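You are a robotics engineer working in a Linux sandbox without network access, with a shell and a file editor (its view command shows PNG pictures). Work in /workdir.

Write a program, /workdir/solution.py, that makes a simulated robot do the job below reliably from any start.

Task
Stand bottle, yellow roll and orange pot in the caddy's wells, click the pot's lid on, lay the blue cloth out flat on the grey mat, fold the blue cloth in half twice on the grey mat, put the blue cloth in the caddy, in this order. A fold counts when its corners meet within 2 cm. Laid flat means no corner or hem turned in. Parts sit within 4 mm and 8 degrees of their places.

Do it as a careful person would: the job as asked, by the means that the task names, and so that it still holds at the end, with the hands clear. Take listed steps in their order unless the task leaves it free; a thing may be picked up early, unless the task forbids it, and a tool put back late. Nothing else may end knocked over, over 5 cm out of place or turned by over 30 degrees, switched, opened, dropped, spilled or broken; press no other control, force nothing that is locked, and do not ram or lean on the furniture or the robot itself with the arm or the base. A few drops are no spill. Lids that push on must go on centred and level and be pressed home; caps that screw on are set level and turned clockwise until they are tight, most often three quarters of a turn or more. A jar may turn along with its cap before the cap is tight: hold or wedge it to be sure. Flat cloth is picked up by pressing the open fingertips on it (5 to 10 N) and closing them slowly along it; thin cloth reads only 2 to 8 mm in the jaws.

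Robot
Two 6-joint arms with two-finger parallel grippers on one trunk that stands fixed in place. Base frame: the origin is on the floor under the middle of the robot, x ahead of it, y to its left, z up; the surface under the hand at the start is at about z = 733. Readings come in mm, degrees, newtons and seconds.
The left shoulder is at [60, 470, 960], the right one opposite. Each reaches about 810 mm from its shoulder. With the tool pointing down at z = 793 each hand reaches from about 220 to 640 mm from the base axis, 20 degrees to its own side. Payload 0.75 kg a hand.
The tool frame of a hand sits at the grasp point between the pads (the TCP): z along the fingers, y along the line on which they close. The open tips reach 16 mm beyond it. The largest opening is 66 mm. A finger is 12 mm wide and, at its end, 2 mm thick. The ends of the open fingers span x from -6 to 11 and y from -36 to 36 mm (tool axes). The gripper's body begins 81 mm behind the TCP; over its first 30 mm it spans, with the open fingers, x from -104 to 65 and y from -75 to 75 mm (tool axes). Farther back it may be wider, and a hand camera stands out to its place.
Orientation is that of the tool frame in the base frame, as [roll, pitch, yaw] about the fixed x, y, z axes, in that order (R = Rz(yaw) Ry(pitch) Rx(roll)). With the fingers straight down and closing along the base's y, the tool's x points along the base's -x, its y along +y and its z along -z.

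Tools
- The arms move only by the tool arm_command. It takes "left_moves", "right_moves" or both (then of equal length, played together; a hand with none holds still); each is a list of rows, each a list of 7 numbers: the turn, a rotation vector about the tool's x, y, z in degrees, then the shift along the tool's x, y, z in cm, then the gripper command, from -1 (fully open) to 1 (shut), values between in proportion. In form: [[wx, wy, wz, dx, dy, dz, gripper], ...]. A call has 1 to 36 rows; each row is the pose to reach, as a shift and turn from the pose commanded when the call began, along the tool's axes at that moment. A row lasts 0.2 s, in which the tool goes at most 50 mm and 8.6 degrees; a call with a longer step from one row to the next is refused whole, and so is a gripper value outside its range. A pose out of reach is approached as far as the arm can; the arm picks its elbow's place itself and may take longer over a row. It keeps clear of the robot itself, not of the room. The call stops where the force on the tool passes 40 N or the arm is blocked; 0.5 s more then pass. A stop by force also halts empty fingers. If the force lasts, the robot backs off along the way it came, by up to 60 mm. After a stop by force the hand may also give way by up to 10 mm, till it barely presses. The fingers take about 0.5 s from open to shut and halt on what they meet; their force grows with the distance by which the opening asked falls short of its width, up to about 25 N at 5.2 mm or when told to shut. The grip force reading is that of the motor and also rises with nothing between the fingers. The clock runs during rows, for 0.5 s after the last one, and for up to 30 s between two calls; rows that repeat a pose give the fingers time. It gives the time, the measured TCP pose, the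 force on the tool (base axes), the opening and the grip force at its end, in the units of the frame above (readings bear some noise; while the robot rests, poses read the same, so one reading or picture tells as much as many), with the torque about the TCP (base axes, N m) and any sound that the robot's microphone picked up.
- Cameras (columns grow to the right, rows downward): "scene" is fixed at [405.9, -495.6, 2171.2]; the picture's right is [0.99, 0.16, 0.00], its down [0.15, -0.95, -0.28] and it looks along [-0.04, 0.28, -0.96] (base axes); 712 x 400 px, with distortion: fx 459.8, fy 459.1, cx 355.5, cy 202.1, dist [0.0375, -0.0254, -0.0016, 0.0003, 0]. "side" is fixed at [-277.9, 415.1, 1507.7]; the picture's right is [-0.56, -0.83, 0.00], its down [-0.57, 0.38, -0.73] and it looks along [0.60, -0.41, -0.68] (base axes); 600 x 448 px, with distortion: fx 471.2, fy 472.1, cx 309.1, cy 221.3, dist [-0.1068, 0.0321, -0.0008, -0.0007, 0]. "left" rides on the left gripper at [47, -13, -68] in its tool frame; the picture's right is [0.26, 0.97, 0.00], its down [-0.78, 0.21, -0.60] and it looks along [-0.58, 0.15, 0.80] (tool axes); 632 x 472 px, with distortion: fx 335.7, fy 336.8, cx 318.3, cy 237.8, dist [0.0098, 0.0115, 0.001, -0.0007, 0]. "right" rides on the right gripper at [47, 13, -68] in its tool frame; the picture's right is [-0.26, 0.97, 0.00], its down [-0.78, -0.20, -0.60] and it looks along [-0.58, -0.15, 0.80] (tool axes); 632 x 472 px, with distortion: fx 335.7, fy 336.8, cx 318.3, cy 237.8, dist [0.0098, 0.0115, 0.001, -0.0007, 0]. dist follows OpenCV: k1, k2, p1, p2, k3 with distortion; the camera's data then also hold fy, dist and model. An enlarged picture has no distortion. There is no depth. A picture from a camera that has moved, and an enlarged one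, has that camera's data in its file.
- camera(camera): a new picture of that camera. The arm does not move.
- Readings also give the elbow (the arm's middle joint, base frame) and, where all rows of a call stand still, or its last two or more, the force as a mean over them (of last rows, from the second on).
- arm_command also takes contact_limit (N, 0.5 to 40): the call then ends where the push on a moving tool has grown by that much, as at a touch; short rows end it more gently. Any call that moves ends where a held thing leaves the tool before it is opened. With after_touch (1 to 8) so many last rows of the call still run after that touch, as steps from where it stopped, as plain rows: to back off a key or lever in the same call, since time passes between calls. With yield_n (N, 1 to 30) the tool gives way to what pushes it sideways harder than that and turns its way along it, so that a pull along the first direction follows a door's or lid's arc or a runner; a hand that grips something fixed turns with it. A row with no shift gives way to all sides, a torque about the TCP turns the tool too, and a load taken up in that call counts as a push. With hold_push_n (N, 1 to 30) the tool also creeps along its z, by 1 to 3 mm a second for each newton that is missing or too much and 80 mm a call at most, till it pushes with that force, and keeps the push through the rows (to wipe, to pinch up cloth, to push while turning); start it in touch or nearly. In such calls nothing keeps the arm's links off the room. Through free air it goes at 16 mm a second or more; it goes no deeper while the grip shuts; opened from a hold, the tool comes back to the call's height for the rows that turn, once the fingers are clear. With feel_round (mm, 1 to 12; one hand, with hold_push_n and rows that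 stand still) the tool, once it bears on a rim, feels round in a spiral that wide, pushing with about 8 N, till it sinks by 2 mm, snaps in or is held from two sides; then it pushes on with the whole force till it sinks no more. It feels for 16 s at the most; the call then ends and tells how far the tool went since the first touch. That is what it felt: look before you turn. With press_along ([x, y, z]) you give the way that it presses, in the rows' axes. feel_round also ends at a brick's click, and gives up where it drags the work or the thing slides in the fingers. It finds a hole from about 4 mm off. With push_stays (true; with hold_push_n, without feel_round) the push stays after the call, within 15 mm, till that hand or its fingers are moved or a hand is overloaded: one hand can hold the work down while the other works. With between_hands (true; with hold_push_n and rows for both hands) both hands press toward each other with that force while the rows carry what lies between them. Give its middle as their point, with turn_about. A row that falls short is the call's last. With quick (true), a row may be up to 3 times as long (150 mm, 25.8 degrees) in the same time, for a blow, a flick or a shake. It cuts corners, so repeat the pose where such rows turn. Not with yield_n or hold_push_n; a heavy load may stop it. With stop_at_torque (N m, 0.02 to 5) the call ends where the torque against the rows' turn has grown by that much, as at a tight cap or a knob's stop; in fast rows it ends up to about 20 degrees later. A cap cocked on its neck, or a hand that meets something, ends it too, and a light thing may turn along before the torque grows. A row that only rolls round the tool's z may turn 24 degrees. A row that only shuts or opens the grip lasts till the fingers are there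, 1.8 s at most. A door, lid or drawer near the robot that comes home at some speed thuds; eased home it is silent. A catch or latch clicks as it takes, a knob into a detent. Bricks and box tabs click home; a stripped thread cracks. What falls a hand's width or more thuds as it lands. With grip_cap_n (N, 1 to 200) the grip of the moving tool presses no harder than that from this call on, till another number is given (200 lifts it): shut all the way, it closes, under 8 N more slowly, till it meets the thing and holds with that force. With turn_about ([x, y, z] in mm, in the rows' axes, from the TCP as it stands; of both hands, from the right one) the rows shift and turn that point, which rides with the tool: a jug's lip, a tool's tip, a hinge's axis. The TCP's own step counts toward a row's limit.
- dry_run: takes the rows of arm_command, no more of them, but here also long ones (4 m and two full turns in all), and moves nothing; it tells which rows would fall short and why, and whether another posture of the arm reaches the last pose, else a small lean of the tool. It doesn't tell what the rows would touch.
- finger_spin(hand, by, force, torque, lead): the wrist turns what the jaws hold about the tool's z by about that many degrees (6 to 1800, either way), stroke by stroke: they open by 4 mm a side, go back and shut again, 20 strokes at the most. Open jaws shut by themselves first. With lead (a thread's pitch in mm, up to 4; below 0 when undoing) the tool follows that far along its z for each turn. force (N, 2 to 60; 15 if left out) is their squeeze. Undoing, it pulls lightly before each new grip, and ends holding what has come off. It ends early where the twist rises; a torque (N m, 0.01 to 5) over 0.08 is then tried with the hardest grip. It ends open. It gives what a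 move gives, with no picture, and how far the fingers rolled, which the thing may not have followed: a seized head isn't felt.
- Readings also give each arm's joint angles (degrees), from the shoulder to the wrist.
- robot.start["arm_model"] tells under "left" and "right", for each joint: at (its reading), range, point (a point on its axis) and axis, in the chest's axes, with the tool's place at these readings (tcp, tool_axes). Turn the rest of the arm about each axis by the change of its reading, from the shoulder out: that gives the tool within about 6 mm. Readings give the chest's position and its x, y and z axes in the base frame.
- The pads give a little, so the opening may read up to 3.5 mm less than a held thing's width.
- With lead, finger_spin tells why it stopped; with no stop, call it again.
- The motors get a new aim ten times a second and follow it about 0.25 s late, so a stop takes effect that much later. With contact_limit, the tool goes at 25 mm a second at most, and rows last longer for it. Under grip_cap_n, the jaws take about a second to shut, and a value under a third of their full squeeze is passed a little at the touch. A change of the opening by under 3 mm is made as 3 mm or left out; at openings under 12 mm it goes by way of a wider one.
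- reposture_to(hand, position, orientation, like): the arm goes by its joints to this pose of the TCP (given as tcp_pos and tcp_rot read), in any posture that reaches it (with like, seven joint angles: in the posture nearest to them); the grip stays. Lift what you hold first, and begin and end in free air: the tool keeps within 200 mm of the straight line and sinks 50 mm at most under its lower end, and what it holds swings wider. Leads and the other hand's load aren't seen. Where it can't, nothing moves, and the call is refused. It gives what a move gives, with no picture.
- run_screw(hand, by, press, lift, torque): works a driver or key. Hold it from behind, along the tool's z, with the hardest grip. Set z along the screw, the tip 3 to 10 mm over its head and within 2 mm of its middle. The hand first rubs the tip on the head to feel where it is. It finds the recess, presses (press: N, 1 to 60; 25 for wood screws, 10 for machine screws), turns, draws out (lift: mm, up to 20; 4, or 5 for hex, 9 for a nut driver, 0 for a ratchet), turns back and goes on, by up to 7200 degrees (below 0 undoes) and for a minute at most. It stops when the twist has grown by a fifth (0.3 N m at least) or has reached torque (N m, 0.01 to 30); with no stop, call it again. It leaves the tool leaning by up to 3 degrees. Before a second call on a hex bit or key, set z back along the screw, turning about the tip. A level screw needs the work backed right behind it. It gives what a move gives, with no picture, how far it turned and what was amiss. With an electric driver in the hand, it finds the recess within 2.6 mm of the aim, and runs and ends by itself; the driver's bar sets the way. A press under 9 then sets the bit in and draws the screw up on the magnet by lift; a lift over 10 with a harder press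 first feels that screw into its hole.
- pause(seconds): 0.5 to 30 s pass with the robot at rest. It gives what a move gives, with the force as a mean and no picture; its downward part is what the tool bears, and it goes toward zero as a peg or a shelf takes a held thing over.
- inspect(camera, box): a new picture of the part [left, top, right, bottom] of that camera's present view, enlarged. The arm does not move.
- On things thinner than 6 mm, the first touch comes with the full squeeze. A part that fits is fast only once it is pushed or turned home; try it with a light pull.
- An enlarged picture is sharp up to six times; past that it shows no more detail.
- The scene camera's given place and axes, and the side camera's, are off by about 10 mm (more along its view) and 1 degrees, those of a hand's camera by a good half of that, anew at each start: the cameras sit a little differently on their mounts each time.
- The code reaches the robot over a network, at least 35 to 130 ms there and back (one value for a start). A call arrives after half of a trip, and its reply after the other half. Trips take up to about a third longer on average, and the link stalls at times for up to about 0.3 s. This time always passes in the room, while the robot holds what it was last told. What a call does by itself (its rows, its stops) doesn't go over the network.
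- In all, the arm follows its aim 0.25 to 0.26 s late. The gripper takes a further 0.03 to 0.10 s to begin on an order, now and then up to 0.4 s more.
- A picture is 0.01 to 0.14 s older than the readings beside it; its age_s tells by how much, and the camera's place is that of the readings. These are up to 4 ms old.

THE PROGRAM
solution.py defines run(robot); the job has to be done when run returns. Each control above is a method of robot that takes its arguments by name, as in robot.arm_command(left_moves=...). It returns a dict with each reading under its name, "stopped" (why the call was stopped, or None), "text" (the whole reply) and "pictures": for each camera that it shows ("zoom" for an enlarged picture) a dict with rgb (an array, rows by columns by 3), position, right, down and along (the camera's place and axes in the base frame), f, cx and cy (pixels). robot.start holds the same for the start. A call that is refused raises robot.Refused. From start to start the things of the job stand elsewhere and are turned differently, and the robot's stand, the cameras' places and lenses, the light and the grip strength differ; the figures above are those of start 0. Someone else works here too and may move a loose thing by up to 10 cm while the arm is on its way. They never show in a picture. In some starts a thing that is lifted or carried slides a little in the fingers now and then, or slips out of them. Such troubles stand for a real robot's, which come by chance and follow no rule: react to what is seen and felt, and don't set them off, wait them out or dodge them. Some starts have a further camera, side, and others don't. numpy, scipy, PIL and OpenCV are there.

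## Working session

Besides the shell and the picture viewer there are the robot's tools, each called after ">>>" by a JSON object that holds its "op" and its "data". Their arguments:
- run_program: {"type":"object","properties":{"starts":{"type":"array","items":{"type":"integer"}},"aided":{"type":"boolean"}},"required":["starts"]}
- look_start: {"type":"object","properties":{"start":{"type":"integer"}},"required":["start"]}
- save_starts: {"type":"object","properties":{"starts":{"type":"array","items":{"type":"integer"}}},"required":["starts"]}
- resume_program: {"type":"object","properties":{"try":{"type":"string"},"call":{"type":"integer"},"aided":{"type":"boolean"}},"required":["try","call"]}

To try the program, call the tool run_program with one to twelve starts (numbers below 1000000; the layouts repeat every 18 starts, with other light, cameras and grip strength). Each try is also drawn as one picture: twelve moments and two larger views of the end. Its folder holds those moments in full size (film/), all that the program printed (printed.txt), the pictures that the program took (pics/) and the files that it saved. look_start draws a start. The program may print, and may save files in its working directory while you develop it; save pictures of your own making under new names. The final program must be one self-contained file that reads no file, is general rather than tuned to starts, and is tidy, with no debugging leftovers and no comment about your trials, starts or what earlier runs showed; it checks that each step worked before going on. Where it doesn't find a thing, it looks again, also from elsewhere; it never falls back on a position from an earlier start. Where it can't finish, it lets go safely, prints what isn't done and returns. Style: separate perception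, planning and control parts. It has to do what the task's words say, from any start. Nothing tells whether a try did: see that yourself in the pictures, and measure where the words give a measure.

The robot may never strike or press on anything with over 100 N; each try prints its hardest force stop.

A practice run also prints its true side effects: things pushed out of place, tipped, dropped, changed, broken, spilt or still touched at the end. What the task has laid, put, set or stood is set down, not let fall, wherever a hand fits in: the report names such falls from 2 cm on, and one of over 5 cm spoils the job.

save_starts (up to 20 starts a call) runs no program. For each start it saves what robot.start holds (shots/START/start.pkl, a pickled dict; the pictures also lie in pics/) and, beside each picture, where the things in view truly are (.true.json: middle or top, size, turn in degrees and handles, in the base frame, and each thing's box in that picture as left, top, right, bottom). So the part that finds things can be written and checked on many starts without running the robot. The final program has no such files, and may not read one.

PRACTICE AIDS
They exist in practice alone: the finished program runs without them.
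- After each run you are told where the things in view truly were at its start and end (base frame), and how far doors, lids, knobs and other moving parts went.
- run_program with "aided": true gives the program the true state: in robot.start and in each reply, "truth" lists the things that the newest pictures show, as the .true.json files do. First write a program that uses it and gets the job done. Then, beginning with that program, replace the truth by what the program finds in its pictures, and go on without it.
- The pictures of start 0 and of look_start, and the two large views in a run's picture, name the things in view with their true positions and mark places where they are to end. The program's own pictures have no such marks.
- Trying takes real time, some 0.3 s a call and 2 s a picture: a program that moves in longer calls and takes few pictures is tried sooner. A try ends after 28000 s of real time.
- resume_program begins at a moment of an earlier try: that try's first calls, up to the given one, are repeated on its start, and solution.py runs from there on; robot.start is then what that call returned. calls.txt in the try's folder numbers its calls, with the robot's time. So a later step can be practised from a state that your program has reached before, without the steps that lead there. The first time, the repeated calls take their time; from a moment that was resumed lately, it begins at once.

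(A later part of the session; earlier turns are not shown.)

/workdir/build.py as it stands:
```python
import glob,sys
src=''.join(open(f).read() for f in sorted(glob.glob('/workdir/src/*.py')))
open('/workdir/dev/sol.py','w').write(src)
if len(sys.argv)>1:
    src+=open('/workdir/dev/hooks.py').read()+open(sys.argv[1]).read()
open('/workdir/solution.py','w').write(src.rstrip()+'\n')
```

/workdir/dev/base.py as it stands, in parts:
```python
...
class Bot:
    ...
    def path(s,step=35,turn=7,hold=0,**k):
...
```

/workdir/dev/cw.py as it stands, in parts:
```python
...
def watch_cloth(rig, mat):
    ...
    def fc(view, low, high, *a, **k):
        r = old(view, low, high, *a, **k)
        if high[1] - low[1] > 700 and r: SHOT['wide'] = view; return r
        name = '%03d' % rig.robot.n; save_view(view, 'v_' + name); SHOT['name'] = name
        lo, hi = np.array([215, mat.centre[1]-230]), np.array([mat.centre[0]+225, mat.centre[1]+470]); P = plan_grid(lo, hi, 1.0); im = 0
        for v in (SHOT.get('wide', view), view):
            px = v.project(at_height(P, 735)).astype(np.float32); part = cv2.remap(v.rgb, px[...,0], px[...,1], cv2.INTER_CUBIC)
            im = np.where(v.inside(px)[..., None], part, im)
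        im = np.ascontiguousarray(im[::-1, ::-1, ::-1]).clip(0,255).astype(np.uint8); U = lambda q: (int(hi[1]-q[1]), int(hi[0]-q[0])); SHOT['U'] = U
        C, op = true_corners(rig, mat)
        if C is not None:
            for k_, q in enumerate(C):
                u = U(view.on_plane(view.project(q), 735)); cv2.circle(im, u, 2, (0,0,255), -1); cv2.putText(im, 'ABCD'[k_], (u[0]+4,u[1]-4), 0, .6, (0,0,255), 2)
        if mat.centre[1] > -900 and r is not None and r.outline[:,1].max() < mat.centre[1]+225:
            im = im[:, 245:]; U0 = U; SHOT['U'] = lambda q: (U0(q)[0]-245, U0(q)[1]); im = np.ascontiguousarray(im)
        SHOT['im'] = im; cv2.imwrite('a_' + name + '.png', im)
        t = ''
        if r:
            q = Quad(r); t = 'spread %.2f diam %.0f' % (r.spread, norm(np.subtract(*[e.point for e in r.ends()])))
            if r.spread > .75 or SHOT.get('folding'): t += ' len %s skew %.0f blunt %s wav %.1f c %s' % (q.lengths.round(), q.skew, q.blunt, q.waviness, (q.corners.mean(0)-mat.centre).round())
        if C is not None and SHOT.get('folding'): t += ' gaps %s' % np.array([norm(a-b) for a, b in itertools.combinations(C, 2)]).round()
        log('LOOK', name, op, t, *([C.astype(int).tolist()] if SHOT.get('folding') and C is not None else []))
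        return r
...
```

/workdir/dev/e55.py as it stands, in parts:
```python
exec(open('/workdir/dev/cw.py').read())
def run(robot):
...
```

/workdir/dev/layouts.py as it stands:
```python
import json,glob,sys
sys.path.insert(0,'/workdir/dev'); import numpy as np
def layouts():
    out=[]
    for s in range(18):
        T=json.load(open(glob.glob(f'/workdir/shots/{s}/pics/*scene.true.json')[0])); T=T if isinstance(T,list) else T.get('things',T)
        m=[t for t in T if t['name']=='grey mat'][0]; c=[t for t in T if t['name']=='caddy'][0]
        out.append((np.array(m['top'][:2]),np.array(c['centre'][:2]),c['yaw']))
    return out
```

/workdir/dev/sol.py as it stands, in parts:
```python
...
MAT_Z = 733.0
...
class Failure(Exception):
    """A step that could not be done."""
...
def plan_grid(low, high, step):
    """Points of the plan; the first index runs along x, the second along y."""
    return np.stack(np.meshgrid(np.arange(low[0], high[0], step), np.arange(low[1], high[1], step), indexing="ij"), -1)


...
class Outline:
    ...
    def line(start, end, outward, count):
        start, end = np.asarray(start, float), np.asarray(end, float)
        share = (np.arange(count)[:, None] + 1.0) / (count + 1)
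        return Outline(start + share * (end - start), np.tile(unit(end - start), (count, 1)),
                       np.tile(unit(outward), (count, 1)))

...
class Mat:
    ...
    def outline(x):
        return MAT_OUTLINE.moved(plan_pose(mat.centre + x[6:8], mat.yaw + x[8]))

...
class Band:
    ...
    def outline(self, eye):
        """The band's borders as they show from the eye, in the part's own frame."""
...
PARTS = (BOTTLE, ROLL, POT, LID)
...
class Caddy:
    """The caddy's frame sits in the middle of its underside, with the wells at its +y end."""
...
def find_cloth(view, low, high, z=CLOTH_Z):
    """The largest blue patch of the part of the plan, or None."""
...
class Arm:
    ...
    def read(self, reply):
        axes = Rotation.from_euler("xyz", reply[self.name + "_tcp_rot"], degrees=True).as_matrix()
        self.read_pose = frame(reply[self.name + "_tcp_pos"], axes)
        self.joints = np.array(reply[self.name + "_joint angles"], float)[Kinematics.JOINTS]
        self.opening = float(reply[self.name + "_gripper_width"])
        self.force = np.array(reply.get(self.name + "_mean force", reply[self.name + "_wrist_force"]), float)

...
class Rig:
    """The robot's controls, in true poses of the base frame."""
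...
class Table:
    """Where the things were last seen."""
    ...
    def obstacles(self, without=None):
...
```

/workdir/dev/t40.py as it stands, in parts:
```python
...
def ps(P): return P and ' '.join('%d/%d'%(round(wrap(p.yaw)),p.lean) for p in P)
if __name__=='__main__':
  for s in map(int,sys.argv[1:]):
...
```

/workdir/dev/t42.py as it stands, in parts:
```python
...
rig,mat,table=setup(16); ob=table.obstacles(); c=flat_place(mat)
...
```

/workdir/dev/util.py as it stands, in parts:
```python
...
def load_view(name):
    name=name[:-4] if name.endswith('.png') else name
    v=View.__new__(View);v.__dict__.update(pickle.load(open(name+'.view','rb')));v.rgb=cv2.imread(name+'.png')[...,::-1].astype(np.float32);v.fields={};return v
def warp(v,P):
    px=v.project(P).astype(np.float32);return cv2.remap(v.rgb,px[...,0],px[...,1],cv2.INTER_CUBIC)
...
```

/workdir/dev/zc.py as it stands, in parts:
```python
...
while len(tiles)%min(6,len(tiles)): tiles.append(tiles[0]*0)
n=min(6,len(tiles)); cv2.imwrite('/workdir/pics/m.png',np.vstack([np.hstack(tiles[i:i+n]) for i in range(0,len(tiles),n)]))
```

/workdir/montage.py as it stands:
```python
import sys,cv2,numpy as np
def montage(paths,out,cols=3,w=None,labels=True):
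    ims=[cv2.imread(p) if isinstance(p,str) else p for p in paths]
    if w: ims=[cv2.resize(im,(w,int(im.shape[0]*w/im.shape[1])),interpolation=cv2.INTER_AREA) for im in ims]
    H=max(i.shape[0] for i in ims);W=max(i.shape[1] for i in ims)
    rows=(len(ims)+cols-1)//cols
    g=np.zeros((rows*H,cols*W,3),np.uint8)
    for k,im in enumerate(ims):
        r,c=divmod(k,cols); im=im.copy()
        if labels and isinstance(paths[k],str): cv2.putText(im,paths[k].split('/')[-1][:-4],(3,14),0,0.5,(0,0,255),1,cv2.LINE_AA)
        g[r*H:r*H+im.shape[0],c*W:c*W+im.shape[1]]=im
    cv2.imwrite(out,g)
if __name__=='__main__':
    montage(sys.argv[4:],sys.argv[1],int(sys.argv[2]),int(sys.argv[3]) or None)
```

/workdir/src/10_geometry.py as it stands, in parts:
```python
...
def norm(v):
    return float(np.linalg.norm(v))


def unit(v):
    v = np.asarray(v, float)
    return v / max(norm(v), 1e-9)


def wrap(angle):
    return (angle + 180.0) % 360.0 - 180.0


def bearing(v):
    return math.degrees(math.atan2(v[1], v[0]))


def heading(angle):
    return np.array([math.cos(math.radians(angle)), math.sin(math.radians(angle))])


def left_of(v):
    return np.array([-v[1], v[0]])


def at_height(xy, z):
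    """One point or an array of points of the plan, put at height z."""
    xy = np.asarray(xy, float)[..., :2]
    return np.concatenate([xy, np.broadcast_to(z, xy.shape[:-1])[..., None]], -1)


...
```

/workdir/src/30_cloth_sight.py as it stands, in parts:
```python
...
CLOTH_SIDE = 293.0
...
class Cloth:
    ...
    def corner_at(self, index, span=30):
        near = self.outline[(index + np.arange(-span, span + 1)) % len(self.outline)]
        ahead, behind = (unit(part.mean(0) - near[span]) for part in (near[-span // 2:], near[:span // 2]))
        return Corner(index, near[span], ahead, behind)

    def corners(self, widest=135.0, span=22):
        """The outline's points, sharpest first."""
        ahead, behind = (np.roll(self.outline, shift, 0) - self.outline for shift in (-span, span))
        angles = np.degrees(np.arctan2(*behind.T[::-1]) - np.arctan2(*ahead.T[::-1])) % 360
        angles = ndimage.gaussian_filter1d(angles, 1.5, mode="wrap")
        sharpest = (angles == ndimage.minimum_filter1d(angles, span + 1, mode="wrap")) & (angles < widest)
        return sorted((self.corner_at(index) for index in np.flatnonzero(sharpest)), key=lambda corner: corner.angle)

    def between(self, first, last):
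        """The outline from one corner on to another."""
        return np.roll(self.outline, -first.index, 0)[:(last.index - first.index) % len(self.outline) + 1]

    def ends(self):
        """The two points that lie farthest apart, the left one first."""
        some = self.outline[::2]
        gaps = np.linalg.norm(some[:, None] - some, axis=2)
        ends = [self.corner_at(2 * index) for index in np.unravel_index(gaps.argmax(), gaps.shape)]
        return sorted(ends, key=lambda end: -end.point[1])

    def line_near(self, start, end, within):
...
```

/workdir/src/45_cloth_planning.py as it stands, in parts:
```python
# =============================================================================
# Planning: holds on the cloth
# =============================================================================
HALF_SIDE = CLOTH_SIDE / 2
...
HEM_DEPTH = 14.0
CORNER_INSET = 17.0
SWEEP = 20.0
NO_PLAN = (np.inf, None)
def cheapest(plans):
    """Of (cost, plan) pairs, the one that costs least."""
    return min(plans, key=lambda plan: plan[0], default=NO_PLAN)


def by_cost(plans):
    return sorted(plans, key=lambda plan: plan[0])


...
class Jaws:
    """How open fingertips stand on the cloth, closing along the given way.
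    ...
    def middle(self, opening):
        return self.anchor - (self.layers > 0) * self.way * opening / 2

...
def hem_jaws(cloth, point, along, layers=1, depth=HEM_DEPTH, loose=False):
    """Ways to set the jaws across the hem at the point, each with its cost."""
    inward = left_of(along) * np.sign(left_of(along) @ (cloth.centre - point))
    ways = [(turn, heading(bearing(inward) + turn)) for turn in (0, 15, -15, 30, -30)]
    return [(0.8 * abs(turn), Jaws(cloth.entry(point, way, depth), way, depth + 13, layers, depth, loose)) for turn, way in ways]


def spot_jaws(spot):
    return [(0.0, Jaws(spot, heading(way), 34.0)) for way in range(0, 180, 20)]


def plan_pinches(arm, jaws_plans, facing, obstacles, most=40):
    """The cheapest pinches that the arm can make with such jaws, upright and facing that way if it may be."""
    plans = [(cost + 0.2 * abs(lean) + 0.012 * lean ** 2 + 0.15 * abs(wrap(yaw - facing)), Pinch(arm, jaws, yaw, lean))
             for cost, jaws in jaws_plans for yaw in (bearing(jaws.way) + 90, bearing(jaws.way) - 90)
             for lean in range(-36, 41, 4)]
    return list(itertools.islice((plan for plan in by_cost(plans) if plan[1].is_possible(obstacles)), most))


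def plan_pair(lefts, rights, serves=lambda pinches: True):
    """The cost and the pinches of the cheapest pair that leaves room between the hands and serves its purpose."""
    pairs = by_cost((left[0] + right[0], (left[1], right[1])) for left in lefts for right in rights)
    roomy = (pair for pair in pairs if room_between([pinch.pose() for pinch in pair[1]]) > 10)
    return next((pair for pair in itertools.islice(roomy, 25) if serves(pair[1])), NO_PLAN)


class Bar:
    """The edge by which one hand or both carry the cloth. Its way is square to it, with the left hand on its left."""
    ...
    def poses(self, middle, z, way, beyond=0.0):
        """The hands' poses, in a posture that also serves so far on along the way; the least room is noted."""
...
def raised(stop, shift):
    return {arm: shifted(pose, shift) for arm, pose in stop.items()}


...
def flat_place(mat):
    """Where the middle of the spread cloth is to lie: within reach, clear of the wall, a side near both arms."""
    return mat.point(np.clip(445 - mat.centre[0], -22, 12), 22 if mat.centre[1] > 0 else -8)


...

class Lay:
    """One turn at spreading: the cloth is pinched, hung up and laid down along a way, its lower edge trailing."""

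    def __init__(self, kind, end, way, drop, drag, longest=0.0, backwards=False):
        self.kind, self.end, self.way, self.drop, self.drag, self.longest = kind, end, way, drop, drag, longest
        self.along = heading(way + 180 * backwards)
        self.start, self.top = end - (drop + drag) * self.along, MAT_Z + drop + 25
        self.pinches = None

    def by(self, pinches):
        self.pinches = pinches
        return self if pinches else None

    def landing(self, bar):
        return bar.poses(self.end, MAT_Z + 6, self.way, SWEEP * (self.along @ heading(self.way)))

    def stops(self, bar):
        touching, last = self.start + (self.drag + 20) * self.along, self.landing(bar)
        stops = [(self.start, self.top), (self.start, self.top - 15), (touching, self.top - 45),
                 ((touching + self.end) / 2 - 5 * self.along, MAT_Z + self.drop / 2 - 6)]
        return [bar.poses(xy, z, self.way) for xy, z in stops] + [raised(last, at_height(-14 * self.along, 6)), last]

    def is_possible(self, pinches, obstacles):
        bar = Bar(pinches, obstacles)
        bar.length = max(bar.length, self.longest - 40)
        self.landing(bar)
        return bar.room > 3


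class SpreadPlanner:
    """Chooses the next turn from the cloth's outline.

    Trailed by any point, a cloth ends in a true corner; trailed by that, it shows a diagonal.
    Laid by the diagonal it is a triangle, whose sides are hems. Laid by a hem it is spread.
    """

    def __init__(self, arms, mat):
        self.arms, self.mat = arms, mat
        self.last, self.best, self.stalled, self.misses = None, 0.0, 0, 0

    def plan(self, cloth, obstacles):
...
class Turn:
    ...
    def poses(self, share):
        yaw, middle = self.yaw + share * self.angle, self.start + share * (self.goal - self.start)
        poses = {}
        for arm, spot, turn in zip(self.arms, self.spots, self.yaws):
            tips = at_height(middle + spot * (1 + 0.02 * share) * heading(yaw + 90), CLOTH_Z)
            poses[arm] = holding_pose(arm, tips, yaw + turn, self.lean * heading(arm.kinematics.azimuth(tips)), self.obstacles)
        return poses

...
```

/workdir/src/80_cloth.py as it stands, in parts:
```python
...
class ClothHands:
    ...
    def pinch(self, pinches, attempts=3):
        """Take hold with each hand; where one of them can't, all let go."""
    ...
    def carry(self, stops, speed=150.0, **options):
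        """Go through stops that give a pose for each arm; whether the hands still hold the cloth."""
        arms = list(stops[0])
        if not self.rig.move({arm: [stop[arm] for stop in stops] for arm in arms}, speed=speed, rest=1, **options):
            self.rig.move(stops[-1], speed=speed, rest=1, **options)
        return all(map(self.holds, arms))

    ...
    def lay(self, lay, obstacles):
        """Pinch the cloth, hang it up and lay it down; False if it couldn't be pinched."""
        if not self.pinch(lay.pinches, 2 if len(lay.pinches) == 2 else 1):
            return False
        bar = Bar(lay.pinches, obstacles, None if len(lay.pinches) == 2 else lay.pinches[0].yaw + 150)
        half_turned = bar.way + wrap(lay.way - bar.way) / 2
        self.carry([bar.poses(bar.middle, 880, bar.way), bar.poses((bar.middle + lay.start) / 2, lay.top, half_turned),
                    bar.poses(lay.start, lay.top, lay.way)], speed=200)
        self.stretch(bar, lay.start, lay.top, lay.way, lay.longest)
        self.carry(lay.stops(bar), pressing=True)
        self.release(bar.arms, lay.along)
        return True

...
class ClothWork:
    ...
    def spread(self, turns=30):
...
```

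View /workdir/runs/071_start24/film.png

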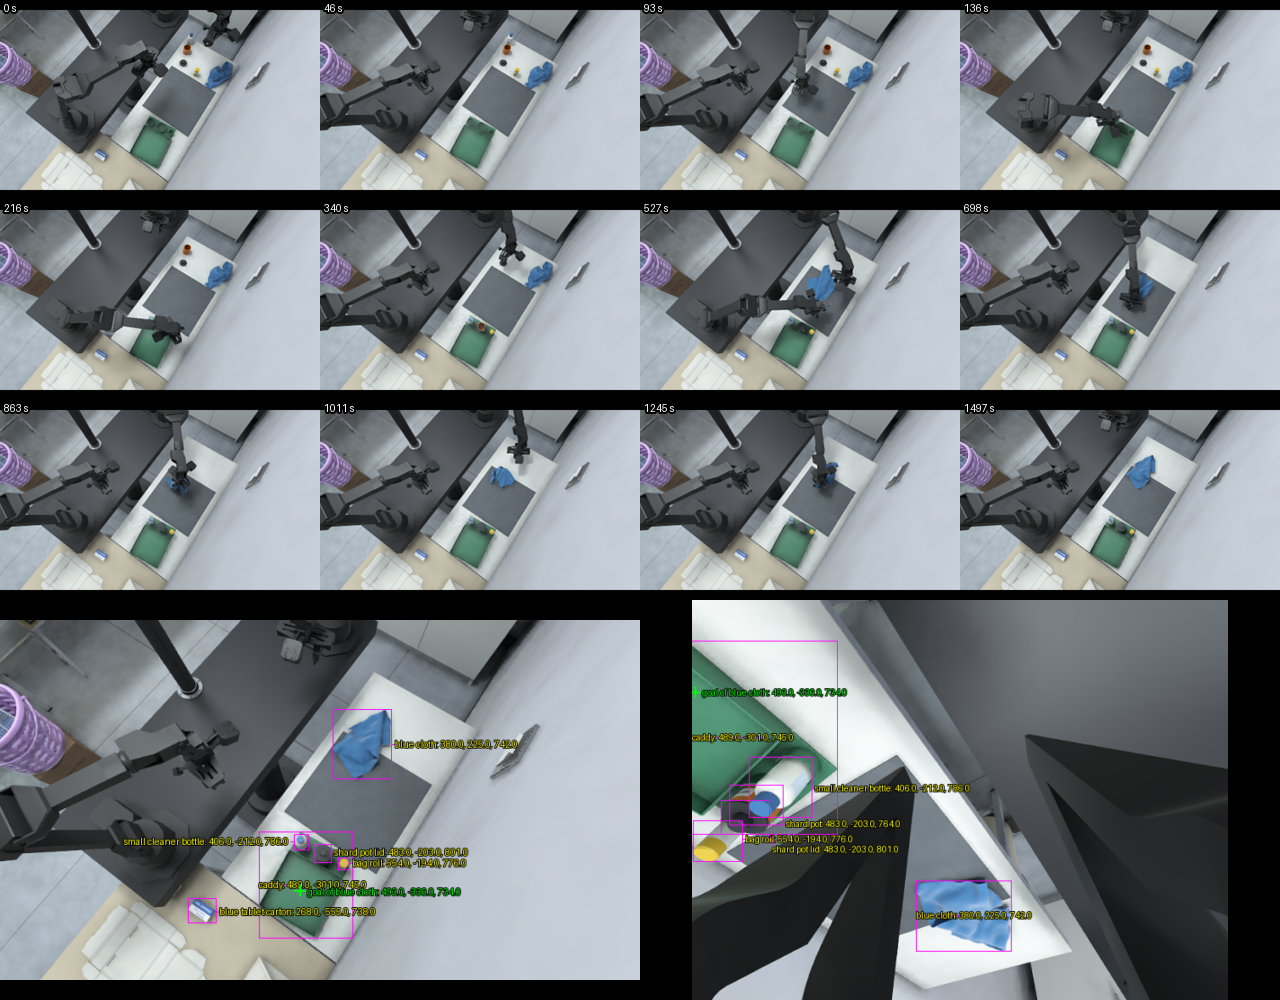

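```bash
cd /workdir && rm -rf src_bak5 && cp -r src src_bak5 && python3 - <<'P'
import re
p='src/30_cloth_sight.py'; s=open(p).read()
s=s.replace('''    def ends(self):
        """The two points that lie farthest apart, the left one first."""
        some = self.outline[::2]
        gaps = np.linalg.norm(some[:, None] - some, axis=2)
        ends = [self.corner_at(2 * index) for index in np.unravel_index(gaps.argmax(), gaps.shape)]
        return sorted(ends, key=lambda end: -end.point[1])
''','''    def straight(self, corner, sense):
        """The outline from a corner on, anticlockwise for a sense of 1, as far as it runs straight."""
        points = self.outline[(corner.index + sense * np.arange(int(CLOTH_SIDE))) % len(self.outline)]
        for count in range(30, len(points), 3):
            if np.abs((points[8:count] - points[8]) @ left_of(unit(points[count] - points[8]))).max() > 4.5:
                break
        return points[:count - 6]

    def farthest_from(self, point):
        return self.corner_at(np.linalg.norm(self.outline - point, axis=1).argmax())
''')
open(p,'w').write(s)

p='src/45_cloth_planning.py'; s=open(p).read()
s=s.replace('''def spot_jaws(spot):
    return [(0.0, Jaws(spot, heading(way), 34.0)) for way in range(0, 180, 20)]
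''','''def tip_jaws(cloth, tip, depth=17.0):
    return hem_jaws(cloth, tip.point, left_of(tip.inward), 1, depth)
''')
a=s.index('class Lay:'); b=s.index('# =============================================================================\n# Planning: folding the cloth')
s=s[:a]+'''class Lay:
    """One turn at spreading: the cloth is pinched, hung up and laid down along a way, its lower edge trailing."""

    def __init__(self, kind, end, way, drop, drag, longest=0.0, backwards=False):
        self.kind, self.end, self.way, self.drop, self.longest = kind, end, way, drop, longest
        self.along = heading(way + 180 * backwards)
        self.start, self.top = end - (drop + drag) * self.along, MAT_Z + drop + 25
        self.pinches = None

    def by(self, pinches):
        self.pinches = pinches
        return self if pinches else None

    def lifting(self, bar):
        """Up till the cloth hangs clear, and only then across."""
        over = np.array([min(bar.middle[0], 470), bar.middle[1]])
        return [bar.poses(bar.middle, 880, bar.way), bar.poses(over, self.top, bar.way + wrap(self.way - bar.way) / 2),
                bar.poses(self.start, self.top, self.way)]

    def landing(self, bar):
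        return bar.poses(self.end, MAT_Z + 6, self.way, SWEEP * (self.along @ heading(self.way)))

    def stops(self, bar):
        touching, last = self.start + 65 * self.along, self.landing(bar)
        stops = [(self.start, self.top), (self.start, self.top - 15), (touching, self.top - 45),
                 ((touching + self.end) / 2 - 5 * self.along, MAT_Z + self.drop / 2 - 6)]
        return [bar.poses(xy, z, self.way) for xy, z in stops] + [raised(last, at_height(-14 * self.along, 6)), last]

    def is_possible(self, pinches, obstacles):
        bar = Bar(pinches, obstacles)
        self.landing(bar)
        return bar.room > 3


class SpreadPlanner:
    """Chooses the next turn from the cloth's outline.

    Trailed by any point, a cloth ends in a true corner. Laid by its head and by a point beside that
    corner, it lies in two unequal halves, and the greater one shows a whole hem. Laid by a hem it is spread.
    Deep pinches would crease it and a pull across the threads would skew it, so there are none.
    """

    def __init__(self, arms, mat):
        self.arms, self.mat = arms, mat
        self.kinds, self.best, self.stalled, self.misses = [None], 0.0, 0, 0

    def plan(self, cloth, obstacles):
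        self.cloth, self.obstacles, last = cloth, obstacles, self.kinds[-1]
        if last == "side" and not self.misses:
            self.stalled = 0 if cloth.spread > self.best + 0.03 else self.stalled + (1 if cloth.spread > 0.85 else 3)
        self.best = max(self.best, cloth.spread)
        choices = []
        if self.stalled < 6 and self.misses < 3:
            if cloth.spread > 0.6 or last == "slant":
                choices.append(self._by_side)
            if last and self.kinds[-2:] != ["slant", "slant"]:
                choices.append(self._by_slant)
        for choice in choices + [self._by_tip]:
            lay = choice()
            if lay:
                return lay
        raise Failure("the cloth lies out of both hands' reach")

    def note(self, lay, held):
        self.misses = 0 if held else self.misses + 1
        if held:
            self.kinds.append(lay.kind)
            if lay.kind != "side":
                self.best, self.stalled = 0.0, 0

    def _pair(self, lay, holds):
        """The cost and the pinches for the lay, from two holds: each a point with its ways to set the jaws."""
        left, right = sorted(holds, key=lambda hold: -hold[0][1])
        return plan_pair(*(plan_pinches(arm, jaws, bearing(other[0] - point), self.obstacles)
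                           for arm, (point, jaws), other in zip(self.arms, (left, right), (right, left))),
                         lambda pinches: lay.is_possible(pinches, self.obstacles))

    def _sides(self):
        """Pairs of corners between which a whole hem may run, each with the doubt about it."""
        cloth, sides = self.cloth, []
        for first, last in itertools.permutations(cloth.corners(150), 2):
            length, along = norm(last.point - first.point), unit(last.point - first.point)
            outside = (first.point - cloth.between(first, last)) @ left_of(along)
            crooked = np.abs(outside if cloth.spread > 0.75 else np.concatenate([outside[:50], outside[-50:], outside / 3])).max()
            if 225 < length < CLOTH_SIDE + 20 and crooked < 30:
                doubt = sum(0.5 * max(abs(corner.angle - 90) - 15, 0) for corner in (first, last))
                doubt += 0.3 * abs(CLOTH_SIDE - length) + 0.7 * crooked
                if doubt < 25 or cloth.spread > 0.6:
                    sides.append((doubt + 0.2 * abs(wrap(bearing(along) + 90)), (first.point, last.point)))
        return by_cost(sides)

    def _by_side(self):
        best, backwards = NO_PLAN, self.stalled % 2 == 0 and self.cloth.spread > 0.75
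        end = flat_place(self.mat) + (HALF_SIDE - HEM_DEPTH) * heading(self.mat.yaw + 180 * backwards)
        for doubt, (first, last) in self._sides():
            if doubt < best[0]:
                length, inset = norm(last - first), CORNER_INSET * unit(last - first)
                longest = 0.0 if length > CLOTH_SIDE - 14 else min(CLOTH_SIDE + 8, length + 45) - 2 * CORNER_INSET
                lay = Lay("side", end, self.mat.yaw, CLOTH_SIDE - HEM_DEPTH, 45, longest, backwards)
                cost, pinches = self._pair(lay, [(point, hem_jaws(self.cloth, point, unit(inset)))
                                                 for point in (first + inset, last - inset)])
                best = cheapest([best, (cost + doubt, lay.by(pinches))])
        return best[1]

    def _by_slant(self):
        """By a point far along a hem from a true corner, and by the end of the cloth opposite that corner."""
        cloth, best, slants = self.cloth, NO_PLAN, []
        for corner, sense in itertools.product(cloth.corners(125), (1, -1)):
            hem, head = cloth.straight(corner, sense)[:150], cloth.farthest_from(corner.point)
            span = norm(head.point - corner.point)
            if corner.angle > 55 and len(hem) > 55 and span > 275:
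                doubt = 0.6 * max(abs(corner.angle - 90) - 8, 0) + 0.4 * (150 - len(hem)) + 0.3 * max(380 - span, 0)
                slants.append((doubt, (hem, head)))
        for doubt, (hem, head) in by_cost(slants):
            if doubt < best[0]:
                lay = Lay("slant", flat_place(self.mat) + (95, 30), 0.0, 265, 60)
                cost, pinches = self._pair(lay, [(hem[-12], hem_jaws(cloth, hem[-12], unit(hem[-1] - hem[8]))),
                                                 (head.point, tip_jaws(cloth, head, 18 + 4 * self.misses))])
                best = cheapest([best, (cost + doubt, lay.by(pinches))])
        return best[1]

    def _by_tip(self):
        """By the tip that looks most like a true corner; the right hand only brings the cloth into the left one's reach."""
        cloth = self.cloth
        tips = cloth.corners() + [cloth.corner_at(index) for index in range(0, len(cloth.outline), 60)]
        for arm in self.arms:
            plans = by_cost((cost + 0.6 * abs(tip.angle - 85) + 0.2 * tip.point[1], pinch) for tip in tips for cost, pinch in
                            plan_pinches(arm, tip_jaws(cloth, tip, 17 + 3 * self.misses), bearing(tip.inward), self.obstacles, 1))
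            pinches = [pinch for _, pinch in plans[:1 + self.misses // 2]][-1:]
            if pinches and arm.side > 0:
                return Lay("tip", np.array([390.0, min(self.mat.centre[1] + 430, 400)]), 90.0, 400, 105).by(pinches)
            if pinches:
                return Lay("tip", np.array([400.0, self.mat.centre[1] + 60]), 90.0, 200, 0).by(pinches)
        return None


'''+s[b:]
open(p,'w').write(s)

p='src/80_cloth.py'; s=open(p).read()
s=s.replace('''        if not self.pinch(lay.pinches, 2 if len(lay.pinches) == 2 else 1):
            return False''','''        if not self.pinch(lay.pinches, 2):
            return False''')
s=s.replace('''        half_turned = bar.way + wrap(lay.way - bar.way) / 2
        self.carry([bar.poses(bar.middle, 880, bar.way), bar.poses((bar.middle + lay.start) / 2, lay.top, half_turned),
                    bar.poses(lay.start, lay.top, lay.way)], speed=200)
''','''        self.carry(lay.lifting(bar), speed=200)
''')
open(p,'w').write(s)
p='dev/cw.py'; s=open(p).read()
s=s.replace("norm(np.subtract(*[e.point for e in r.ends()]))","np.linalg.norm(r.outline[::3,None]-r.outline[::3],axis=2).max()")
open(p,'w').write(s)
P
grep -n "def left_of" -A4 src/10_geometry.py; cat dev/t42.py | head -30; cat dev/util.py | head -40
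```

```text
30:def left_of(v):
31-    return np.array([-v[1], v[0]])
32-
33-
34-def at_height(xy, z):
from t40 import *
rig,mat,table=setup(16); ob=table.obstacles(); c=flat_place(mat)
f=Fold(Quad(rect(c,146.5,146.5)),1,0,mat); q=Quad(rect(f.target.mean(0)+(-72,0),72,146.5))
goal=np.array([near_edge(mat)+HALF_SIDE+5,15])
for end in (0,1):
    t=Turn(rig.arms,q,end,goal,ob); print(t.spots); R=[]
    for yaws in itertools.product(range(0,360,90),repeat=2):
        t.yaws=yaws; S=t.stops(5)
        rb=[round(room_between(list(s.values()))) for s in S]; hc=[[round(ob.hand_clearance(s[a],0)) for s in S] for a in rig.arms]; ln=[[round(norm(yaw_and_lean(s[a])[1])) for s in S] for a in rig.arms]
        wound=[np.array([a.unwound(yaw_and_lean(s[a])[0],s[a]) for s in S]) for a in rig.arms]
        R.append((-min(min(rb),np.min(hc)),yaws,rb,hc,ln,round(np.abs(np.diff(wound)).max())))
    for r in sorted(R)[:5]: print(end,*r[1:])
import sys,pickle,glob,os; sys.path.insert(0,'/workdir/dev')
from sol import *
np.set_printoptions(precision=1,suppress=True,linewidth=200)
def load_view(name):
    name=name[:-4] if name.endswith('.png') else name
    v=View.__new__(View);v.__dict__.update(pickle.load(open(name+'.view','rb')));v.rgb=cv2.imread(name+'.png')[...,::-1].astype(np.float32);v.fields={};return v
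def warp(v,P):
    px=v.project(P).astype(np.float32);return cv2.remap(v.rgb,px[...,0],px[...,1],cv2.INTER_CUBIC)
def out(name,ims,cols=None):
    if isinstance(ims,list):
        h=max(i.shape[0] for i in ims);w=max(i.shape[1] for i in ims);cols=cols or len(ims)
        ims=[np.pad(i if i.ndim==3 else np.dstack([i]*3),((0,h-i.shape[0]),(0,w-i.shape[1]),(0,0))) for i in ims]
        while len(ims)%cols: ims.append(ims[0]*0)
        ims=np.vstack([np.hstack(ims[k:k+cols]) for k in range(0,len(ims),cols)])
    cv2.imwrite('/workdir/pics/'+name+'.png',np.clip(ims,0,255).astype(np.uint8)[...,::-1])
def draw(im,px,c=(255,0,0),r=1):
    for p in np.reshape(px,(-1,2)): cv2.circle(im,tuple(int(round(a)) for a in p),r,c,-1)
import json
def pic(path):
    p=json.load(open(path[:-4]+'.json'));p['rgb']=cv2.imread(path)[...,::-1];return p
```

```bash
cd /workdir && sed -n 1,22p dev/t40.py | cut -c1-260; cat > dev/t50.py <<'E'
# t50.py last RUN:NNN ... : plan a spreading turn on saved views
from util import *
import time
from montage import montage
class Dummy:
    def __init__(s,start): s.start=start
def load(run):
    st=pickle.load(open('/workdir/runs/%s/heap0.pkl'%run,'rb')); rig=Rig(Dummy(st['start']))
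    for a,v in zip(rig.arms,st['arms']): a.kinematics.joint_offsets,a.kinematics.base_offset,a.mount=v[:3]
    mat=Mat(*st['more']['mat']); t=Table(rig,mat); t.caddy=Caddy(st['more']['caddy'],PARTS); return rig,mat,t
def cloth_of(run,n,mat):
    v=load_view('/workdir/runs/%s/v_%s'%(run,n)); return v,find_cloth(v,np.array([205,-500]),mat.centre+(220,480))
if __name__=='__main__':
    ims=[]
    for a in sys.argv[2:]:
        run,n=a.split(':'); rig,mat,t=load(run); v,c=cloth_of(run,n,mat)
        P=SpreadPlanner(rig.arms,mat); P.kinds=[None if sys.argv[1]=='-' else sys.argv[1]]; t0=time.time(); lay=P.plan(c,t.obstacles())
        lo,hi=c.centre-230,c.centre+230; im=np.ascontiguousarray(warp(v,at_height(plan_grid(lo,hi,1.0),735))[::-1,::-1,::-1]).astype(np.uint8); U=lambda q:(int(hi[1]-q[1]),int(hi[0]-q[0]))
        for p in lay.pinches:
            j=p.jaws; cv2.line(im,*(U(j.middle(j.opening)+s*j.way*j.opening/2) for s in (1,-1)),(0,255,255) if p.arm.side>0 else (0,255,0),3)
        cv2.putText(im,'%s %s %s %.1fs'%(a[-6:],lay.kind,[p.lean for p in lay.pinches],time.time()-t0),(5,25),0,.8,(0,0,255),2); ims.append(im)
    montage(ims,'/workdir/pics/m.png',6,310)
E
python3 build.py >/dev/null; cd dev; R=071_start; PYTHONPATH= python3 -c "
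import sys; sys.path.insert(0,'/workdir'); sys.argv=['x','tip']+'''${R}19:390 ${R}19:407 ${R}19:424 ${R}19:440 ${R}22:416 ${R}23:421 ${R}23:494 ${R}24:388 ${R}27:367 ${R}27:542 ${R}31:411 ${R}34:525 ${R}34:585 ${R}18:599 ${R}18:745 ${R}27:1323 ${R}19:372 ${R}22:398 ${R}23:404 ${R}24:374 ${R}27:349 ${R}31:393 ${R}34:510 ${R}18:571'''.split()
exec(open('t50.py').read())"
```

```text
import sys,pickle,time; sys.path.insert(0,'/workdir/dev')
from layouts import *; from sol import *
np.set_printoptions(precision=0,suppress=True)
def setup(s):
    class R: start=pickle.load(open(f'/workdir/shots/{s}/start.pkl','rb'))
    rig=Rig(R); m,c,y=layouts()[s]; mat=Mat(m,0.0); table=Table(rig,mat); table.caddy=Caddy(plan_pose(c,y,TABLE_Z),PARTS); return rig,mat,table
def rect(c,hx,hy,yaw=0): return Cloth(apply(plan_pose(c,yaw),at_height(rectangle(hx,hy),0))[:,:2])
def ps(P): return P and ' '.join('%d/%d'%(round(wrap(p.yaw)),p.lean) for p in P)
if __name__=='__main__':
  for s in map(int,sys.argv[1:]):
    rig,mat,table=setup(s); ob=table.obstacles(); c=flat_place(mat); t=time.time(); out=[s,mat.centre]
    cl=rect(c,146.5,146.5); pl=SpreadPlanner(rig.arms,mat); pl.cloth,pl.obstacles=cl,ob
    for st in (0,1): pl.stalled=st; l=pl._by_side(); out+=['| lay',l and ps(l.pinches)]
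    f=Fold(Quad(cl),1,0,mat); f.plan(rig.arms,ob); out+=['| f1',ps(f.pinches)]
    for end in (0,1):
        tn=plan_turn(rig.arms,Quad(rect(f.target.mean(0)+(-72,0),72,146.5)),end,mat,ob); out+=['| t',tn and (int(tn.goal[1]),tn.yaws,round(tn._cost(tn.yaws)))]
        if tn: ok=tn
    g=Fold(Quad(rect(ok.goal,146.5,73)),2,0,mat); g.plan(rig.arms,ob); out+=['| f2',ps(g.pinches)]
    l=plan_stowing(rig.right,Quad(rect(g.target.mean(0)-72*g.across,74,74)),table.caddy,ob); out+=['| st',l and (ps(l.pinches),round(wrap(bearing(l.along)-layouts()[s][2])),round(wrap(l.way-bearing(l.along))))]
    print(*out,'%.1f'%(time.time()-t),flush=True)Traceback (most recent call last):
  File "<string>", line 3, in <module>
    exec(open('t50.py').read())
    ~~~~^^^^^^^^^^^^^^^^^^^^^^^
  File "<string>", line 2, in <module>
    import sys; sys.path.insert(0,'/workdir'); sys.argv=['x','tip']+'''071_start19:390 071_start19:407 071_start19:424 071_start19:440 071_start22:416 071_start23:421 071_start23:494 071_start24:388 071_start27:367 071_start27:542 071_start31:411 071_start34:525 071_start34:585 071_start18:599 071_start18:745 071_start27:1323 071_start19:372 071_start22:398 071_start23:404 071_start24:374 071_start27:349 071_start31:393 071_start34:510 071_start18:571'''.split()
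    ^^^^^^^^^^^^^^^^^^
  File "/workdir/dev/util.py", line 2, in <module>
    from sol import *
  File "/workdir/dev/sol.py", line 10, in <module>
    import cv2
ModuleNotFoundError: No module named 'cv2'
```

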